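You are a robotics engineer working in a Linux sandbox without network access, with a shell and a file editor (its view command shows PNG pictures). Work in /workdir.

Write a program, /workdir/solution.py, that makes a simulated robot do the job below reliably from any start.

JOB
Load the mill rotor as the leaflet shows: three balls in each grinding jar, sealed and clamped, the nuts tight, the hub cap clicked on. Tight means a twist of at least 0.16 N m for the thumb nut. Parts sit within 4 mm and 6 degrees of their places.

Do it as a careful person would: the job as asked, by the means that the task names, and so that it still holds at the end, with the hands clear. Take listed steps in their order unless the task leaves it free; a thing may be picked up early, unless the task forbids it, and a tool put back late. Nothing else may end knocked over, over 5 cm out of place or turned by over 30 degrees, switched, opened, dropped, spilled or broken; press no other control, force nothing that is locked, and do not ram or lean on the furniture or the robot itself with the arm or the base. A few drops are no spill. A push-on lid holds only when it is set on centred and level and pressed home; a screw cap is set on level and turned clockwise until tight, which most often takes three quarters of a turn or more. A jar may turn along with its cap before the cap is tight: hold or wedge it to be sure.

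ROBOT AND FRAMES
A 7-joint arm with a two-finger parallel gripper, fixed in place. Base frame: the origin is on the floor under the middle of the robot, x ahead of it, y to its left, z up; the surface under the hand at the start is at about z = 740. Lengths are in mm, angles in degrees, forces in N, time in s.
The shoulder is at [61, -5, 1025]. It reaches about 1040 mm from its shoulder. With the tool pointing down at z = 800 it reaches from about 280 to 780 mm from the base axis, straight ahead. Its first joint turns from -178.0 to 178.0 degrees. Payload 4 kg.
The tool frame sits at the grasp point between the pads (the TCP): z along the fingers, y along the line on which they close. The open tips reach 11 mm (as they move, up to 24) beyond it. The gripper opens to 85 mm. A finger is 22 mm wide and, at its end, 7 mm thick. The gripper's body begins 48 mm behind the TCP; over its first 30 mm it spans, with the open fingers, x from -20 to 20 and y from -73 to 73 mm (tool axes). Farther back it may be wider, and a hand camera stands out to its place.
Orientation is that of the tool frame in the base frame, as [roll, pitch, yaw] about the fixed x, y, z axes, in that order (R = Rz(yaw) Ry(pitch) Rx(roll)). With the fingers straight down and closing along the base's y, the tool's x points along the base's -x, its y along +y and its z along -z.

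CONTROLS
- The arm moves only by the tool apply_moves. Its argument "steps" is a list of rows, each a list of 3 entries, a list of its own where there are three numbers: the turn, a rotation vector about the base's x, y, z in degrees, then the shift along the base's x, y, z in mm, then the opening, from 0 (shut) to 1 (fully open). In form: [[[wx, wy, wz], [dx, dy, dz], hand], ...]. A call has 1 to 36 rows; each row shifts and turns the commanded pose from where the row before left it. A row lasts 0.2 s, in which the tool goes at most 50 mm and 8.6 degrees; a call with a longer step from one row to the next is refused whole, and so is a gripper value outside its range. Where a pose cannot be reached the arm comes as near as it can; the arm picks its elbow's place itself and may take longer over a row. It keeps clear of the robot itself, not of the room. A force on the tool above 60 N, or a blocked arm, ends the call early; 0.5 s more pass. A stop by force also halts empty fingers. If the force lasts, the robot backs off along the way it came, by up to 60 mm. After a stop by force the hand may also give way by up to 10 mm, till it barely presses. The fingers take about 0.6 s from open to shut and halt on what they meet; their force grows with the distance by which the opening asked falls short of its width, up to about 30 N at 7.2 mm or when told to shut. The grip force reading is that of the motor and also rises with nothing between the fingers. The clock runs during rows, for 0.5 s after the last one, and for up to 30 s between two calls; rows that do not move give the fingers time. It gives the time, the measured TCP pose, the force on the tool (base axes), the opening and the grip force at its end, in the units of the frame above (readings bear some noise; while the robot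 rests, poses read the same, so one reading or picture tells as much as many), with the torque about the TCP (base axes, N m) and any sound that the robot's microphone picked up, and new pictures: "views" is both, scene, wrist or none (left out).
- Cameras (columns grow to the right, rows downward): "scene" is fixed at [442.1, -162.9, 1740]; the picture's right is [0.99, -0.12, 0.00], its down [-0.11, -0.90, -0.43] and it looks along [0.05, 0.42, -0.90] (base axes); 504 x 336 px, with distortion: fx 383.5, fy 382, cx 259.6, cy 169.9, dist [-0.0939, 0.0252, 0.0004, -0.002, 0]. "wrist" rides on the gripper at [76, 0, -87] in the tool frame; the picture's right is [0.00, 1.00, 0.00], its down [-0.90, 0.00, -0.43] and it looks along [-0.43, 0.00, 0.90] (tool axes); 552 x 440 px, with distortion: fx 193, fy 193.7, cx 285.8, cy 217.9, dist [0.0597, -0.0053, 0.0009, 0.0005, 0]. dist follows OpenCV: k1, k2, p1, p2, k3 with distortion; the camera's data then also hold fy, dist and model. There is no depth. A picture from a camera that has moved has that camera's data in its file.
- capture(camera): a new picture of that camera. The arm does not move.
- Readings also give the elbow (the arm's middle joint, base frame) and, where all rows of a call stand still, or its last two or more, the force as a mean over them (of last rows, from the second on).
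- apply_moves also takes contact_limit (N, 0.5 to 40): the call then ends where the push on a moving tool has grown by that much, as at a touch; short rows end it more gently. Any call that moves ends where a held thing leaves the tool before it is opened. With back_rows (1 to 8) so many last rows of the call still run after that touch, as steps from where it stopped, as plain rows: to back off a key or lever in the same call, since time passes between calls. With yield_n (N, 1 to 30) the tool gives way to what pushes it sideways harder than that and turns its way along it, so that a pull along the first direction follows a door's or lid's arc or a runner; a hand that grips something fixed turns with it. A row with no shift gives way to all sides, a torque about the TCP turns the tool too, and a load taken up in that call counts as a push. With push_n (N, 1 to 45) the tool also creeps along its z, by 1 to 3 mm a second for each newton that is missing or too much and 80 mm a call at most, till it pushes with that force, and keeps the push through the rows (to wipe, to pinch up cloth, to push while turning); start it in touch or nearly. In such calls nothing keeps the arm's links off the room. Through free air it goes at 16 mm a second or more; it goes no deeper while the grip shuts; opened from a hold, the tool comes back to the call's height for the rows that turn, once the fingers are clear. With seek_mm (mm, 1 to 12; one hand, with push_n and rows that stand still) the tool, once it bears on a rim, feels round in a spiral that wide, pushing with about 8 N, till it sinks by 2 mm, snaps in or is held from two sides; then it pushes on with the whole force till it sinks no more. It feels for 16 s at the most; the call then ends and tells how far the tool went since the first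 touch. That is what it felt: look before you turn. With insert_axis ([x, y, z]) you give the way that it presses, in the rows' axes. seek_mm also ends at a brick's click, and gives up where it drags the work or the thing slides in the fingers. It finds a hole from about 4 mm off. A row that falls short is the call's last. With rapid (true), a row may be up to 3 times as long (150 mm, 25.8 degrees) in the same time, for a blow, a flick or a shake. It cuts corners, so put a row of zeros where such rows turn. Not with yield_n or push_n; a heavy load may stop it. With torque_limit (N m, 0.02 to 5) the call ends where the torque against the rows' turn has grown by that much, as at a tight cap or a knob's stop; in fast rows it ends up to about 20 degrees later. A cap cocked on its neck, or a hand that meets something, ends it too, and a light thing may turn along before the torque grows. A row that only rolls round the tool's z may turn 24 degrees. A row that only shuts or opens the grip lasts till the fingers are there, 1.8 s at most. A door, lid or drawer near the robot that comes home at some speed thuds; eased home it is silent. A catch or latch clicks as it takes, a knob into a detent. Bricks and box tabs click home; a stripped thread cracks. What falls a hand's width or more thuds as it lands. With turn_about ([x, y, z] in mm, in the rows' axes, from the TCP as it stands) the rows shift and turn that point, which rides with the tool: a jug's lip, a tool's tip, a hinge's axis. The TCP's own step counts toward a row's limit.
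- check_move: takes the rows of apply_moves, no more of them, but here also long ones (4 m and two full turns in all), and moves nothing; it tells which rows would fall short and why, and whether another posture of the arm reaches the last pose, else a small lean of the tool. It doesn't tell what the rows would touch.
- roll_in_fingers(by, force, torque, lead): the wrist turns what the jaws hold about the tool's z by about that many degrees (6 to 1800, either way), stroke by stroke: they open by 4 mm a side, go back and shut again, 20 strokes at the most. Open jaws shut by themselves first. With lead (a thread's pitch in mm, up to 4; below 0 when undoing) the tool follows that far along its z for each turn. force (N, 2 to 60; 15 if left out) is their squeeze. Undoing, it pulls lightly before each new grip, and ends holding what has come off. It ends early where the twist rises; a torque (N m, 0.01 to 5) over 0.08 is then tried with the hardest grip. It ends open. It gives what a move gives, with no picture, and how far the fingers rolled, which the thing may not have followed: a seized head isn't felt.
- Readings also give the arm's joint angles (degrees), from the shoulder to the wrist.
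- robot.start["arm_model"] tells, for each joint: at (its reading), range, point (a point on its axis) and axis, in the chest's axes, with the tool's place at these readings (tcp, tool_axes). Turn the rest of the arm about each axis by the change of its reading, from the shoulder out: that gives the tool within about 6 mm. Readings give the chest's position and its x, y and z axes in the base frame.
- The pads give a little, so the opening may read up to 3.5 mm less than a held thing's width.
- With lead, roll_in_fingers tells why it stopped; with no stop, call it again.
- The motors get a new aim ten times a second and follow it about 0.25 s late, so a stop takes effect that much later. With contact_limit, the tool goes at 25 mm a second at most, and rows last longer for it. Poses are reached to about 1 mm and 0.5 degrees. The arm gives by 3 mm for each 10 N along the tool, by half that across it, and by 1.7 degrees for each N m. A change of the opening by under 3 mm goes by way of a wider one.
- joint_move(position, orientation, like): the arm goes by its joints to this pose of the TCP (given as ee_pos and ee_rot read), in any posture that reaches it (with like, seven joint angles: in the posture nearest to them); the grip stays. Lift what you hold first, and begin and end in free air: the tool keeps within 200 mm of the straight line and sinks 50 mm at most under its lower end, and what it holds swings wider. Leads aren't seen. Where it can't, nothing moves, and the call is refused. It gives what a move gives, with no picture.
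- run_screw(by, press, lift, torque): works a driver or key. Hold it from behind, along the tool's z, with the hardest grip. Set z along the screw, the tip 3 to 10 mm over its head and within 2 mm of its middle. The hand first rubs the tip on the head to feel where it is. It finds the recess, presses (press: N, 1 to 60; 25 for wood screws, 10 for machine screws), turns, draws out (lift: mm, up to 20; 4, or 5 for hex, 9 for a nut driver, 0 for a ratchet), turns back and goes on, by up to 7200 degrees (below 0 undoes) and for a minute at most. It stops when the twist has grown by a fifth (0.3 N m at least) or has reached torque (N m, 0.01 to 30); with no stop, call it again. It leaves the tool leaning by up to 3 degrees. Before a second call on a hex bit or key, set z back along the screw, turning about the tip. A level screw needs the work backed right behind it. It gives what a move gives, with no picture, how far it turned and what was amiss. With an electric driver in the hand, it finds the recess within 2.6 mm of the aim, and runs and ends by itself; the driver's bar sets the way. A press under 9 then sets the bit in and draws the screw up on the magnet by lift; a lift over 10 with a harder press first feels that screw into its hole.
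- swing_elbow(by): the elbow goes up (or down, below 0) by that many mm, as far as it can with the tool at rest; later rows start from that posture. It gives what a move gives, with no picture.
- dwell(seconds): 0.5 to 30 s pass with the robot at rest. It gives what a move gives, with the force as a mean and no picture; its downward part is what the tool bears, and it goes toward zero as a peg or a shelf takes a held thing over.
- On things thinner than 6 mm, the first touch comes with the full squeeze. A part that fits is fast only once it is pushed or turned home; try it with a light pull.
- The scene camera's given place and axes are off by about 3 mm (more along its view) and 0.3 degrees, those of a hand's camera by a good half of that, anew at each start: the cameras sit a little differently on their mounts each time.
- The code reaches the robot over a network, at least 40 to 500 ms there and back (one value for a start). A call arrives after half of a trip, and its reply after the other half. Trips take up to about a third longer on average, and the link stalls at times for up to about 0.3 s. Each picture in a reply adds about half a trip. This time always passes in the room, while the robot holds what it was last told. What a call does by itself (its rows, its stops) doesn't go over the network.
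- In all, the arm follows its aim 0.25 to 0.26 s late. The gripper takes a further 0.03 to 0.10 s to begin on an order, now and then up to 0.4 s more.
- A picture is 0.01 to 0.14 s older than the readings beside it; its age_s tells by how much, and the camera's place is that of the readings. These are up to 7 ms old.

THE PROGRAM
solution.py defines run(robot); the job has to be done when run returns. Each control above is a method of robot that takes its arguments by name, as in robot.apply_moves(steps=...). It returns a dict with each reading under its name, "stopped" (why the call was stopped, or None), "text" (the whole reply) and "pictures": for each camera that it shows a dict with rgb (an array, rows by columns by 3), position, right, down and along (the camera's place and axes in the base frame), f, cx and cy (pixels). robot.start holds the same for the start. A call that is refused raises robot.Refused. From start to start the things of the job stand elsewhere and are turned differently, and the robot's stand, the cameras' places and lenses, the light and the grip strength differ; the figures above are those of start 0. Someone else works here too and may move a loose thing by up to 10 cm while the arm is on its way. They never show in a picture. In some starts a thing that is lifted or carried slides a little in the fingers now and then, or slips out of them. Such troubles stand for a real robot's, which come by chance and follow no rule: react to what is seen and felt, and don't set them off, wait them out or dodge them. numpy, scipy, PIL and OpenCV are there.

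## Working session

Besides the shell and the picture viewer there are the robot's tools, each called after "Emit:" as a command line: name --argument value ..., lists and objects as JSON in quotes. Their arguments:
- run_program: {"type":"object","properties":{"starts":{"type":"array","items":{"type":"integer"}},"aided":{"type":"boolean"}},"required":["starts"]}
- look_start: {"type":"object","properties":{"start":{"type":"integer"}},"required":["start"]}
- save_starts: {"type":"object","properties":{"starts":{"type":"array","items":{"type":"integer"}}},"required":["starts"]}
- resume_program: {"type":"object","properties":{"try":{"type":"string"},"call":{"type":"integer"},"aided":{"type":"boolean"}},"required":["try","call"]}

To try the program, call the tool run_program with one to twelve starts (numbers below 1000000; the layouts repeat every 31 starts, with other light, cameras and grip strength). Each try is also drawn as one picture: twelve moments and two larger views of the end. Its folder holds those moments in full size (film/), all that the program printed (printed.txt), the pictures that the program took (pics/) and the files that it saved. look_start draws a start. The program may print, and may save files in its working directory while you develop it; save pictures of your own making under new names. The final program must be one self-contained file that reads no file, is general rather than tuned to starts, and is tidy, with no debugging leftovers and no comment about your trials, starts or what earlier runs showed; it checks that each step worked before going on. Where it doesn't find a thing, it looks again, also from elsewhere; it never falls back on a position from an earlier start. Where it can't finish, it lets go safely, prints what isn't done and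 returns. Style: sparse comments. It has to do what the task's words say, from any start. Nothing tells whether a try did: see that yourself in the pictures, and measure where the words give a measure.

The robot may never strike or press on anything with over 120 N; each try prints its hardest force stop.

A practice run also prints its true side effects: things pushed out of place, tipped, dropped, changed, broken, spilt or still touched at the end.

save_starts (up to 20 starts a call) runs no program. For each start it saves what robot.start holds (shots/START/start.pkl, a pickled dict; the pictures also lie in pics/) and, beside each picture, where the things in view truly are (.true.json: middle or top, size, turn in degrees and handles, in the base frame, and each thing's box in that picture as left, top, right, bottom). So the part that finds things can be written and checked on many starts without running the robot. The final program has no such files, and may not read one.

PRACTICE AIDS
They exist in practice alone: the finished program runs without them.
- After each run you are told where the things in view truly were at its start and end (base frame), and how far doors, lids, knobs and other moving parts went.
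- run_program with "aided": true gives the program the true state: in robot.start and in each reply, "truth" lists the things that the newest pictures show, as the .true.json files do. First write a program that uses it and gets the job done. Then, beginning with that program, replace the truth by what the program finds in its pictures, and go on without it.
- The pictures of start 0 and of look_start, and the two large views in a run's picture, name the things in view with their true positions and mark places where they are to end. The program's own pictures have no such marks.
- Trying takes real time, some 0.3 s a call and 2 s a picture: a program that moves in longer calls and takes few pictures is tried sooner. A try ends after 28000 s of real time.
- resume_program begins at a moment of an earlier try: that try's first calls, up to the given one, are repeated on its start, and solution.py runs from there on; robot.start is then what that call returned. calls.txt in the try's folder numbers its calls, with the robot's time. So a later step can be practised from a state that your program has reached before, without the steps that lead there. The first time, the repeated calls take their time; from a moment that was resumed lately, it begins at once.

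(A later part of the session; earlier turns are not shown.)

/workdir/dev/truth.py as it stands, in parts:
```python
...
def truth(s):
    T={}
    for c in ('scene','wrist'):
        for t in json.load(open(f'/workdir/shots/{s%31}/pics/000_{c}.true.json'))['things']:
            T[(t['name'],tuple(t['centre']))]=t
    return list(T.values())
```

```bash
cd /workdir; ls; ls runs; cat dev/base0.py; cat dev/vis0.py; cat dev/show.py; cat dev/truth.py
```

```text
dev
pics
runs
shots
solution.py
start0
v
003_start12
004_start0
005_start0
006_start0
007_start0
008_start0
009_start1
009_start11
009_start12
009_start22
009_start24
009_start5
import math, pickle, time
import numpy as np
from scipy.spatial.transform import Rotation as Rot

def rpy(r): return Rot.from_euler('xyz', r, degrees=True).as_matrix()
def rv(v): return Rot.from_rotvec(v, degrees=True).as_matrix()
def down(yaw): return rv([0,0,yaw]) @ np.diag([-1.,1,-1])

class Arm:
    def __init__(s, robot):
        s.r = robot; s.hand = min(1.0,robot.start['finger_gap']/85); s.take(robot.start); s.n=0; s.cp=s.p.copy(); s.cR=s.R.copy()
    def take(s, d):
        s.d = d; s.p = np.array(d['ee_pos']); s.R = rpy(d['ee_rot']); return d
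    def sync(s): s.cp=s.p.copy(); s.cR=s.R.copy()
    def move(s, p=None, R=None, hand=None, step=40., rot=8., tail=1, show=False, tag='', **kw):
        p = s.cp if p is None else np.array(p, float); R = s.cR if R is None else R
        if hand is not None: s.hand = hand
        dp = p - s.cp; w = Rot.from_matrix(R @ s.cR.T).as_rotvec(degrees=True)
        n = max(1, math.ceil(max(np.linalg.norm(dp)/step, np.linalg.norm(w)/rot)))
        rows = [[list(w/n), list(dp/n), s.hand]]*n + [[[0,0,0],[0,0,0],s.hand]]*tail
        s.cp=p; s.cR=R
        while rows:
            d = s.take(s.r.apply_moves(steps=rows[:36], **kw)); rows = rows[36:]
            if d['stopped']: s.sync(); break
        if show: log(d['text'])
        log(tag, p.round(1), 'err', (s.p-p).round(1), Rot.from_matrix(s.R@R.T).as_rotvec(degrees=True).round(2), (d['stopped'] or '')[:60], d['time_s'], 'F',d['ft_force'], d['ft_torque'], 'g',d['finger_gap'],d['gripper_force'], {k:v for k,v in d.items() if 'sound' in k or 'hear' in k})
        return d
    def snap(s, name, cam='wrist'):
        d = s.r.capture(camera=cam)
        pickle.dump({'pic': d['pictures'][cam], 'p': s.p, 'R': s.R, 'gap': s.d['finger_gap'], 'truth': d.get('truth')}, open(name+'.pkl','wb'))
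        return d
def log(*a):
    with open('log.txt','a') as f: print(*a,file=f)
def tip(g): return 11+math.sqrt(57.15**2-(g/2-5.3)**2)-43.39
Z=np.array([0,0,1.])
RC=np.array([602.2,253.0,740]); RY=-44.54; EX=rv([0,0,RY])[:,0]; EY=rv([0,0,RY])[:,1]
def exact(a,p,R=None):
    p=np.array(p,float); a.move(p,R,tail=0)
    for i in range(2):
        e=p-a.p
        if np.linalg.norm(e[:2])<.35: break
        a.move(a.cp+e*.8,tail=0,tag='corr')
def pick(a,name,xy,ztip,w,yaw,g=None):
    z=740+ztip+tip(w)
    a.move([*a.cp[:2],max(a.cp[2],920)],tail=0)
    a.move([*xy,920],down(yaw),hand=min(1,(w+14)/85),tail=0); exact(a,[*xy,z+30]); exact(a,[*xy,z])
    a.move(hand=0 if g is None else g,tail=2,tag='grip '+name)
    a.move(a.cp+Z*30); a.snap(name+'_held')
    a.move([*xy,930],tail=0)
import pickle, numpy as np, cv2
from scipy.spatial.transform import Rotation as Rot
from scipy.optimize import least_squares
from scipy.ndimage import map_coordinates
class View:
    def __init__(s, f, fix=np.zeros(6)):
        d=pickle.load(open(f,'rb')); pic=d['pic']; s.d=d; s.pic=pic
        s.rgb=pic['rgb']; s.C0=np.array(pic['position'],float); s.A0=np.array([pic['right'],pic['down'],pic['along']],float).T
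        u,_,vt=np.linalg.svd(s.A0); s.A0=u@vt
        s.set(fix); s.img=cv2.GaussianBlur(s.rgb.astype(np.float32),(0,0),0.6)
    def set(s,fix):
        s.C=s.C0+s.A0@fix[:3]; s.A=s.A0@Rot.from_rotvec(np.radians(fix[3:])).as_matrix()
    def proj(s,P):
        q=(np.asarray(P,float)-s.C)@s.A; x=q[...,0]/q[...,2]; y=q[...,1]/q[...,2]
        k1,k2,p1,p2,k3=s.pic['dist']; r=x*x+y*y; g=1+r*(k1+r*(k2+r*k3))
        return np.stack([s.pic['f']*(x*g+2*p1*x*y+p2*(r+2*x*x))+s.pic['cx'], s.pic['fy']*(y*g+p1*(r+2*y*y)+2*p2*x*y)+s.pic['cy']],-1)
    def ray(s,uv):
        K=np.array([[s.pic['f'],0,s.pic['cx']],[0,s.pic['fy'],s.pic['cy']],[0,0,1]])
        n=cv2.undistortPoints(np.array(uv,float).reshape(-1,1,2),K,np.array(s.pic['dist'],float)).reshape(-1,2)
        d=np.c_[n,np.ones(len(n))]@s.A.T; return d/np.linalg.norm(d,axis=1)[:,None]
    def plane(s,o,ex,ey,hw,hh,res):
        a=np.arange(-hw,hw+1e-6,res); b=np.arange(hh,-hh-1e-6,-res)
        P=np.array(o)+a[None,:,None]*np.array(ex)+b[:,None,None]*np.array(ey)
        uv=s.proj(P).astype(np.float32)
        return cv2.remap(s.rgb,uv[...,0],uv[...,1],cv2.INTER_CUBIC)
def tri(vs,uvs):
    M=np.zeros((3,3)); b=np.zeros(3)
    for v,uv in zip(vs,uvs):
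        d=v.ray([uv])[0]; Q=np.eye(3)-np.outer(d,d); M+=Q; b+=Q@v.C
    P=np.linalg.solve(M,b); return P,[np.round(v.proj(P)-uv,1) for v,uv in zip(vs,uvs)]
def grid(im,res,hw,hh,step=10):
    im=np.ascontiguousarray(im[:,:,::-1])
    ov=im.copy()
    for a in range(-int(hw//step)*step,int(hw)+1,step):
        x=int(round((a+hw)/res)); cv2.line(ov,(x,0),(x,im.shape[0]),(0,0,255) if a==0 else (0,255,0),1); cv2.putText(im,str(a),(x+2,12),0,.4,(0,0,255),1); cv2.putText(ov,str(a),(x+2,12),0,.4,(0,0,255),1)
    for a in range(-int(hh//step)*step,int(hh)+1,step):
        y=int(round((hh-a)/res)); cv2.line(ov,(0,y),(im.shape[1],y),(0,0,255) if a==0 else (0,255,0),1); cv2.putText(im,str(a),(2,y-2),0,.4,(0,0,255),1); cv2.putText(ov,str(a),(2,y-2),0,.4,(0,0,255),1)
    return cv2.addWeighted(im,.7,ov,.3,0)
def circ(c,r,n=None,a0=0,a1=360):
    n=n or int(np.clip(r*3,16,90)); t=np.radians(np.linspace(a0,a1,n,endpoint=False))
    u=np.c_[np.cos(t),np.sin(t),0*t]; return np.array(c)+r*u, np.c_[-u[:,1],u[:,0],0*t]
def edges(v,P,T,w):
    uv=v.proj(P); t=v.proj(P+0.1*T)-uv; t/=np.linalg.norm(t,axis=1)[:,None]; n=np.c_[t[:,1],-t[:,0]]
    s=np.arange(-w-.5,w+.51,.25); pts=uv[:,None]+s[None,:,None]*n[:,None]
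    prof=cv2.remap(v.img,pts[...,0].astype(np.float32),pts[...,1].astype(np.float32),cv2.INTER_CUBIC)
    g=np.linalg.norm(prof[:,2:]-prof[:,:-2],axis=2)*2; s=s[1:-1]
    k=np.argmax(g,1); ok=(k>0)&(k<len(s)-1); k=np.clip(k,1,len(s)-2); i=np.arange(len(k))
    a,b,c=g[i,k-1],g[i,k],g[i,k+1]; off=s[k]+.25*np.clip((a-c)/(2*(a-2*b+c)-1e-9),-1,1)
    ok&=(b>8)&(uv[:,0]>3)&(uv[:,1]>3)&(uv[:,0]<v.rgb.shape[1]-4)&(uv[:,1]<v.rgb.shape[0]-4)
    return uv+off[:,None]*n,n,ok
def bundle(views,model,par,free,ws=(3,2,1.5,1.2,1.,1.),fix=None,fitfix=True):
    x=np.r_[[par[k] for k in free],np.zeros(6) if fix is None else fix]; f0=x[-6:].copy()
    def un(x):
        p=dict(par); p.update(zip(free,x)); 
        for v in views: v.set(x[-6:] if fitfix else f0)
        return p
    for w in ws:
        p=un(x); obs=[edges(v,*model(p,v),w) for v in views]
        def res(x):
            p=un(x); return np.concatenate([(((v.proj(model(p,v)[0])-q)*n).sum(1))[ok] for v,(q,n,ok) in zip(views,obs)]+[(x[-6:]-f0)*[.1,.1,.1,1,1,1]])
        r=least_squares(res,x,loss='cauchy',f_scale=.3); x=r.x
    cov=np.linalg.pinv(r.jac.T@r.jac)*.3**2
    p=un(x); print('med res',np.median(abs(r.fun)).round(3),'fix',x[-6:].round(2),np.sqrt(np.diag(cov))[-6:].round(2)); print({k:(round(float(p[k]),2),round(float(s),2)) for k,s in zip(free,np.sqrt(np.diag(cov)))})
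    return p,x[-6:]
def overlay(v,P,box=None,k=4):
    uv=v.proj(P); 
    if box is None: box=np.r_[uv.min(0)-8,uv.max(0)+8].astype(int)
    x0,y0,x1,y1=np.clip(box,0,[552,440,552,440]); im=cv2.resize(v.rgb[y0:y1,x0:x1,::-1],None,fx=k,fy=k,interpolation=cv2.INTER_CUBIC)
    for u in uv: cv2.circle(im,tuple(np.round(((u-[x0,y0]+.5)*k-.5)*16).astype(int)),12,(255,0,255),-1,cv2.LINE_AA,4)
    return im
def cat(L): return np.vstack([l[0] for l in L]),np.vstack([l[1] for l in L])
import pickle,sys,cv2,numpy as np
def tile(ims,cols):
    h=max(i.shape[0] for i in ims); w=max(i.shape[1] for i in ims)
    ims=[np.pad(i,((0,h-i.shape[0]),(0,w-i.shape[1]),(0,0))) for i in ims]
    while len(ims)%cols: ims.append(ims[0]*0)
    return np.vstack([np.hstack(ims[i:i+cols]) for i in range(0,len(ims),cols)])
if __name__=='__main__':
    out,scale,cols,crop=sys.argv[1],float(sys.argv[2]),int(sys.argv[3]),sys.argv[4]
    ims=[]
    for f in sys.argv[5:]:
        im=pickle.load(open(f,'rb'))['pic']['rgb'][:,:,::-1].copy() if f.endswith('pkl') else cv2.imread(f)
        if crop!='-':
            x0,y0,x1,y1=map(int,crop.split(',')); im=im[y0:y1,x0:x1]
        im=cv2.resize(im,None,fx=scale,fy=scale,interpolation=cv2.INTER_CUBIC)
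        cv2.putText(im,f.split('/')[-1][:-4],(4,16),0,.55,(0,0,255),2)
        ims.append(im)
    cv2.imwrite(out,tile(ims,cols))
import json,numpy as np
def truth(s):
    T={}
    for c in ('scene','wrist'):
        for t in json.load(open(f'/workdir/shots/{s%31}/pics/000_{c}.true.json'))['things']:
            T[(t['name'],tuple(t['centre']))]=t
    return list(T.values())
```

```bash
cd /workdir; cat solution.py | tail -80; ls runs/009_start1 runs/009_start1/pics | head -60
```

```text
import math, pickle, time
import numpy as np
from scipy.spatial.transform import Rotation as Rot

def rpy(r): return Rot.from_euler('xyz', r, degrees=True).as_matrix()
def rv(v): return Rot.from_rotvec(v, degrees=True).as_matrix()
def down(yaw): return rv([0,0,yaw]) @ np.diag([-1.,1,-1])

class Arm:
    def __init__(s, robot):
        s.r = robot; s.hand = min(1.0,robot.start['finger_gap']/85); s.take(robot.start); s.n=0; s.cp=s.p.copy(); s.cR=s.R.copy()
    def take(s, d):
        s.d = d; s.p = np.array(d['ee_pos']); s.R = rpy(d['ee_rot']); return d
    def sync(s): s.cp=s.p.copy(); s.cR=s.R.copy()
    def move(s, p=None, R=None, hand=None, step=40., rot=8., tail=1, show=False, tag='', **kw):
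        p = s.cp if p is None else np.array(p, float); R = s.cR if R is None else R
        if hand is not None: s.hand = hand
        dp = p - s.cp; w = Rot.from_matrix(R @ s.cR.T).as_rotvec(degrees=True)
        n = max(1, math.ceil(max(np.linalg.norm(dp)/step, np.linalg.norm(w)/rot)))
        rows = [[list(w/n), list(dp/n), s.hand]]*n + [[[0,0,0],[0,0,0],s.hand]]*tail
        s.cp=p; s.cR=R
        while rows:
            d = s.take(s.r.apply_moves(steps=rows[:36], **kw)); rows = rows[36:]
            if d['stopped']: s.sync(); break
        if show: log(d['text'])
        log(tag, p.round(1), 'err', (s.p-p).round(1), Rot.from_matrix(s.R@R.T).as_rotvec(degrees=True).round(2), (d['stopped'] or '')[:60], d['time_s'], 'F',d['ft_force'], d['ft_torque'], 'g',d['finger_gap'],d['gripper_force'], {k:v for k,v in d.items() if 'sound' in k or 'hear' in k})
        return d
    def snap(s, name, cam='wrist'):
        d = s.r.capture(camera=cam)
        pickle.dump({'pic': d['pictures'][cam], 'p': s.p, 'R': s.R, 'gap': s.d['finger_gap'], 'truth': d.get('truth')}, open(name+'.pkl','wb'))
        return d
def log(*a):
    with open('log.txt','a') as f: print(*a,file=f)
def tip(g): return 11+math.sqrt(57.15**2-(g/2-5.3)**2)-43.39
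Z=np.array([0,0,1.])
RC=np.array([602.2,253.0,740]); RY=-44.54; EX=rv([0,0,RY])[:,0]; EY=rv([0,0,RY])[:,1]
def exact(a,p,R=None):
    p=np.array(p,float); a.move(p,R,tail=0)
    for i in range(2):
        e=p-a.p
        if np.linalg.norm(e[:2])<.35: break
        a.move(a.cp+e*.8,tail=0,tag='corr')
def pick(a,name,xy,ztip,w,yaw,g=None):
    z=740+ztip+tip(w)
    a.move([*a.cp[:2],max(a.cp[2],920)],tail=0)
    a.move([*xy,920],down(yaw),hand=min(1,(w+14)/85),tail=0); exact(a,[*xy,z+30]); exact(a,[*xy,z])
    a.move(hand=0 if g is None else g,tail=2,tag='grip '+name)
    a.move(a.cp+Z*30); a.snap(name+'_held')
    a.move([*xy,930],tail=0)
def pose(h,t=0):
    return rv([0,0,h])@rv([0,-t,0])@np.diag([1.,-1,-1])
def run(robot):
    a = Arm(robot); t0=time.time()
    T=robot.start['truth']; r=[t for t in T if t['name']=='mill rotor'][0]; c=np.array([*r['centre'][:2],740.])
    az=lambda p: math.degrees(math.atan2(p[1],p[0]-60))
    h=0+180; want=az(a.p)+robot.start['joint angles'][6]; h+=360*round((want-h)/360)
    state=dict(h=h,t=0)
    def go(p,h,t=0):
        p=np.array(p,float); dp=p-a.cp; n=max(1,math.ceil(max(np.linalg.norm(dp)/45,math.hypot(h-state['h'],t-state['t'])/8.4)))
        rows=[]
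        for i in range(1,n+1):
            R=pose(state['h']+(h-state['h'])*i/n,state['t']+(t-state['t'])*i/n)
            rows.append([list(Rot.from_matrix(R@a.cR.T).as_rotvec(degrees=True)),list(dp/n),1.0]); a.cR=R
        state.update(h=h,t=t); a.cp=p
        d=a.take(robot.apply_moves(steps=rows))
        log(p.round(),round(h),t,(a.p-p).round(1),d['time_s'],n,d['joint angles'],d['stopped'])
    A=az(c); u=rv([0,0,A])[:,0]; v=rv([0,0,A])[:,1]; D=np.linalg.norm(c[:2]-[60,0])
    base=c-u*max(0,D-660)
    k=0
    for du,dv,z,dh,t in ((-40,0,220,0,10),(-30,0,170,80,0),(-30,0,170,-80,0),(-60,-190,220,0,10),(-230,-190,220,0,0),(-230,0,220,0,0),(-230,190,220,0,0),(-90,220,220,0,10)):
        p=base+du*u+dv*v+Z*z
        go(p,az(p)+dh,t); a.snap(f'w{k}'); k+=1
        if k in (5,7): a.snap(f's{k}','scene')
    log(time.time()-t0)
runs/009_start1:
calls.txt
film
film.png
log.txt
pics
printed.txt
s5.pkl
s7.pkl
solution.py
w0.pkl
w1.pkl
w2.pkl
w3.pkl
w4.pkl
w5.pkl
w6.pkl
w7.pkl

runs/009_start1/pics:
000_scene.json
000_scene.png
000_wrist.json
000_wrist.png
002_wrist.json
002_wrist.png
005_wrist.json
005_wrist.png
008_wrist.json
008_wrist.png
010_wrist.json
010_wrist.png
013_wrist.json
013_wrist.png
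014_scene.json
014_scene.png
016_wrist.json
016_wrist.png
019_wrist.json
019_wrist.png
020_scene.json
020_scene.png
022_wrist.json
022_wrist.png
```

```bash
cd /workdir; python3 dev/show.py v/a.png 1 3 - runs/009_start22/w{0,1,2,3,4,5,6,7}.pkl runs/009_start22/s5.pkl; python3 dev/show.py v/b.png 1 3 - runs/009_start11/w{0,1,2,3,4,5,6,7}.pkl runs/009_start11/s5.pkl; cat runs/009_start22/log.txt
```

```text
[670. 111. 960.] 10 10 [-0.2  1.3  0.4] 4.8 21 [11.6, 39.0, 2.4, 67.0, -1.7, 64.3, 1.0] None
[680. 113. 910.] 90 0 [0.2 0.9 0.5] 7.6 10 [4.4, 51.5, -15.1, 52.6, 12.2, 77.2, 73.9] None
[680. 113. 910.] -70 0 [-0.4  2.2  0.8] 12.5 20 [17.8, 50.7, 18.6, 53.8, -14.8, 77.4, -72.2] None
[684. -79. 960.] -7 10 [ 1.7  2.5 -0.1] 15.0 8 [-4.8, 40.4, 4.8, 64.5, -3.5, 65.3, 2.2] None
[ 517. -110.  960.] -14 0 [-2.1  1.6  0.3] 16.8 4 [-9.3, 25.6, 6.4, 89.8, -3.2, 64.5, 2.8] None
[483.  77. 960.] 10 0 [-1.9  3.9  0.7] 19.0 5 [8.9, 21.1, -2.8, 96.8, 1.5, 62.1, -2.0] None
[449. 264. 960.] 34 0 [-0.4 -1.1  1.4] 20.9 5 [26.7, 26.7, -11.3, 88.5, 6.0, 65.6, -5.4] None
[581. 319. 960.] 31 10 [-0.6 -0.6  2.3] 22.7 4 [26.3, 38.2, -9.4, 68.8, 6.8, 63.7, -4.5] None
42.908883810043335
```

View /workdir/v/a.png

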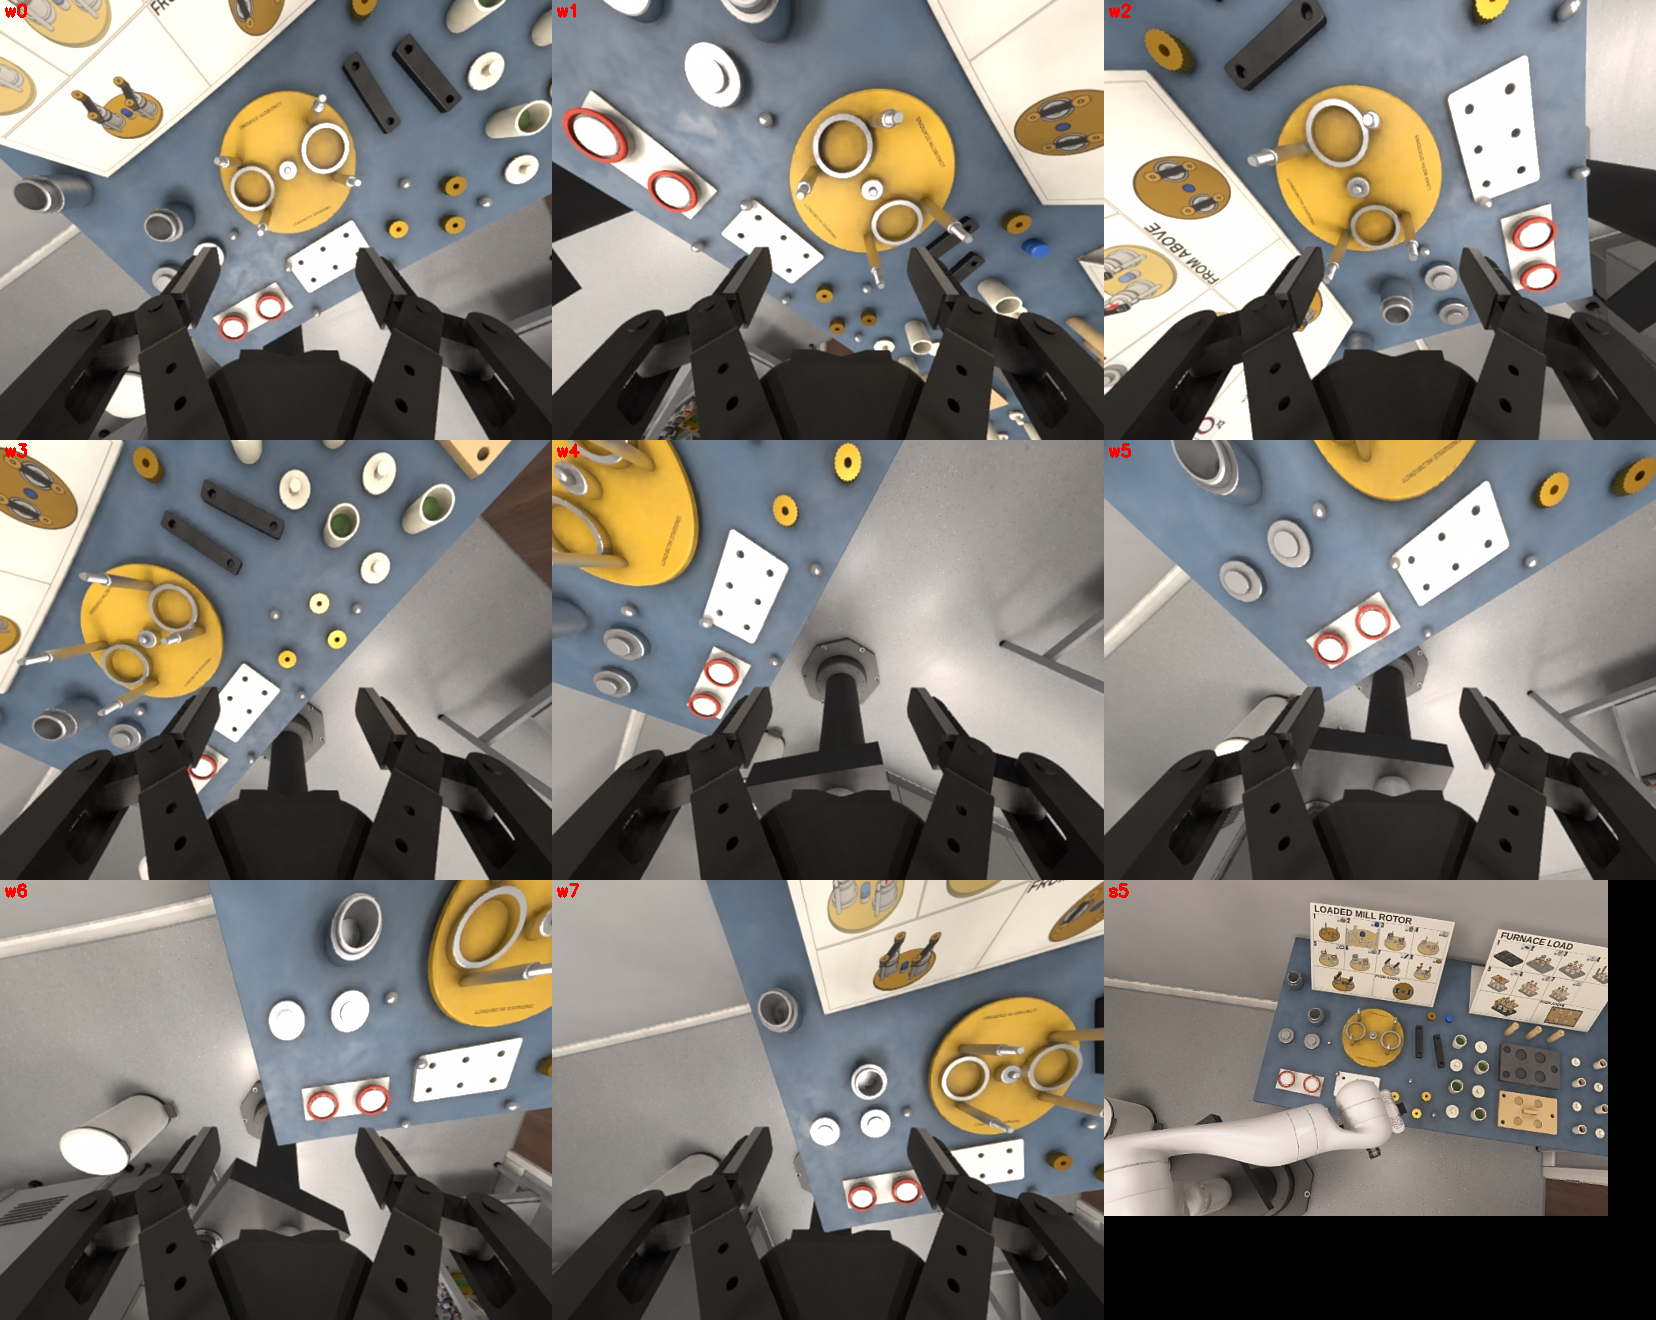

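View /workdir/v/b.png

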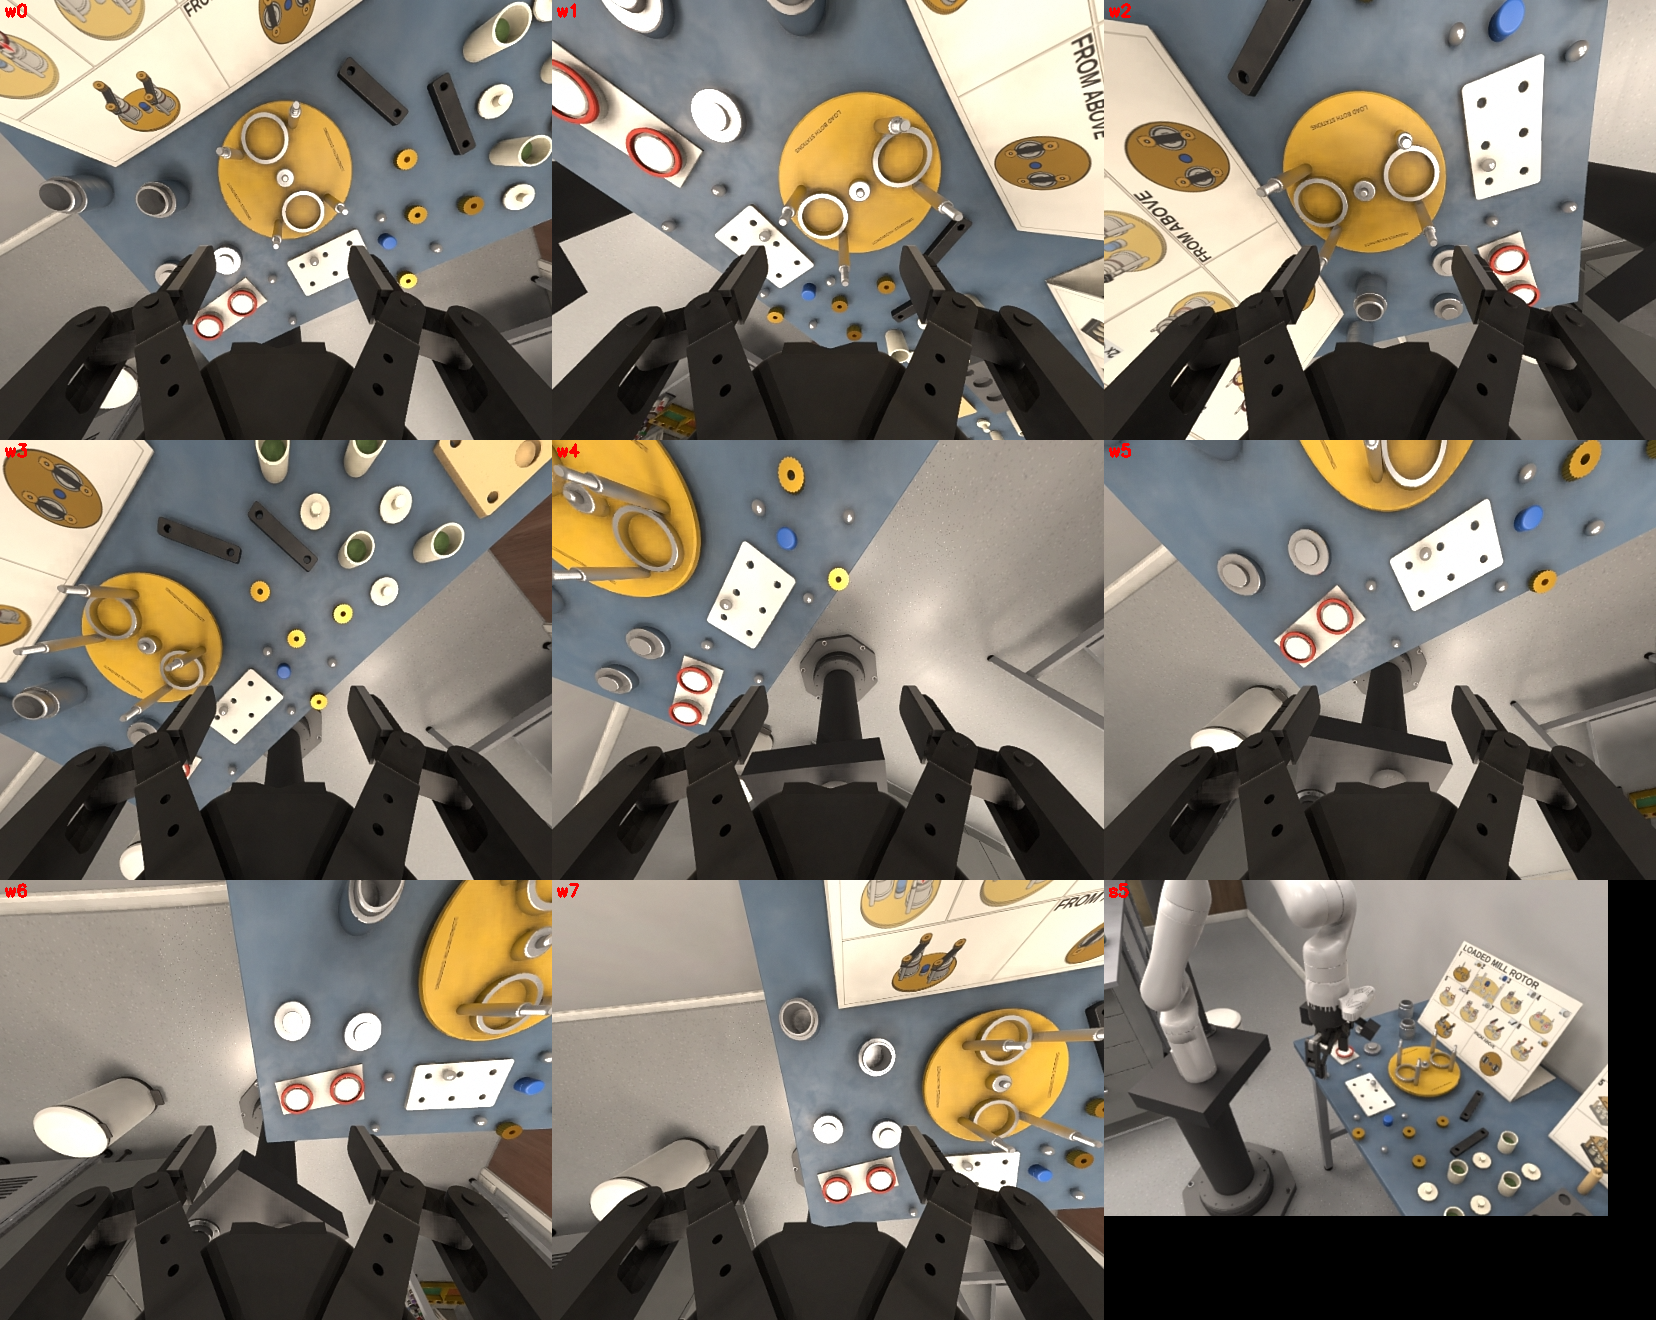

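```bash
cd /workdir; python3 dev/show.py v/a.png 0.62 6 - $(for i in $(seq 0 30); do echo shots/$i/pics/000_scene.png; done); python3 - <<'E'
import sys; sys.path.insert(0,'dev')
from truth import truth
for t in truth(22): print(t)
E
```

```text
{'name': 'mill rotor', 'centre': [719.0, 120.0, 798.0], 'size': [200.0, 200.0, 116.0], 'yaw': -51.0, 'tilt': 0, 'foot_top_z': [740.0, 856.0], 'box': [216, 249, 307, 350]}
{'name': 'grinding jar', 'centre': [607.0, 283.0, 767.0], 'size': [52.0, 52.0, 55.0], 'yaw': -160.0, 'tilt': 0, 'foot_top_z': [740.0, 795.0], 'box': [326, 231, 356, 265]}
{'name': 'grinding ball', 'centre': [469.0, 17.0, 748.0], 'size': [16.0, 16.0, 16.0], 'yaw': 124.0, 'tilt': 0, 'foot_top_z': [740.0, 756.0], 'box': [196, 173, 205, 181]}
{'name': 'grinding ball', 'centre': [594.0, 191.0, 748.0], 'size': [16.0, 16.0, 16.0], 'yaw': -23.0, 'tilt': 0, 'foot_top_z': [740.0, 756.0], 'box': [291, 233, 299, 241]}
{'name': 'seal ring', 'centre': [417.0, 167.0, 758.0], 'size': [54.0, 54.0, 5.0], 'yaw': 43.0, 'tilt': 0, 'foot_top_z': [756.0, 761.0], 'box': [267, 129, 300, 165]}
{'name': 'grinding jar lid', 'centre': [551.0, 227.0, 751.0], 'size': [53.0, 53.0, 22.0], 'yaw': 41.0, 'tilt': 0, 'foot_top_z': [740.0, 762.0], 'box': [300, 205, 327, 232]}
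{'name': 'clamp bar', 'centre': [836.0, 23.0, 746.0], 'size': [22.0, 112.0, 12.0], 'yaw': -39.0, 'tilt': 0, 'foot_top_z': [740.0, 752.0], 'box': [206, 303, 249, 331]}
{'name': 'grinding jar', 'centre': [623.0, 438.0, 767.0], 'size': [52.0, 52.0, 55.0], 'yaw': 159.0, 'tilt': 0, 'foot_top_z': [740.0, 795.0], 'box': [397, 238, 439, 273]}
{'name': 'grinding ball', 'centre': [590.0, -93.0, 748.0], 'size': [16.0, 16.0, 16.0], 'yaw': -157.0, 'tilt': 0, 'foot_top_z': [740.0, 756.0], 'box': [152, 231, 162, 238]}
{'name': 'grinding ball', 'centre': [723.0, -191.0, 748.0], 'size': [16.0, 16.0, 16.0], 'yaw': -153.0, 'tilt': 0, 'foot_top_z': [740.0, 756.0], 'box': [123, 282, 133, 289]}
{'name': 'grinding ball', 'centre': [557.0, 89.0, 756.0], 'size': [16.0, 16.0, 16.0], 'yaw': 107.0, 'tilt': 0, 'foot_top_z': [748.0, 764.0], 'box': [241, 219, 248, 226]}
{'name': 'seal ring', 'centre': [473.0, 106.0, 758.0], 'size': [54.0, 54.0, 5.0], 'yaw': 43.0, 'tilt': 0, 'foot_top_z': [756.0, 761.0], 'box': [234, 165, 265, 196]}
{'name': 'grinding jar lid', 'centre': [493.0, 292.0, 751.0], 'size': [53.0, 53.0, 22.0], 'yaw': 50.0, 'tilt': 0, 'foot_top_z': [740.0, 762.0], 'box': [336, 176, 366, 205]}
{'name': 'clamp bar', 'centre': [868.0, -41.0, 746.0], 'size': [22.0, 112.0, 12.0], 'yaw': -30.0, 'tilt': 0, 'foot_top_z': [740.0, 752.0], 'box': [196, 318, 227, 338]}
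{'name': 'hub cap', 'centre': [968.0, 26.0, 749.0], 'size': [24.0, 24.0, 18.0], 'yaw': -125.0, 'tilt': 0, 'foot_top_z': [740.0, 758.0], 'box': [229, 345, 239, 357]}
{'name': 'thumb nut', 'centre': [658.0, -75.0, 748.0], 'size': [29.0, 28.0, 16.0], 'yaw': 133.0, 'tilt': 0, 'foot_top_z': [740.0, 756.0], 'box': [165, 255, 181, 270]}
```

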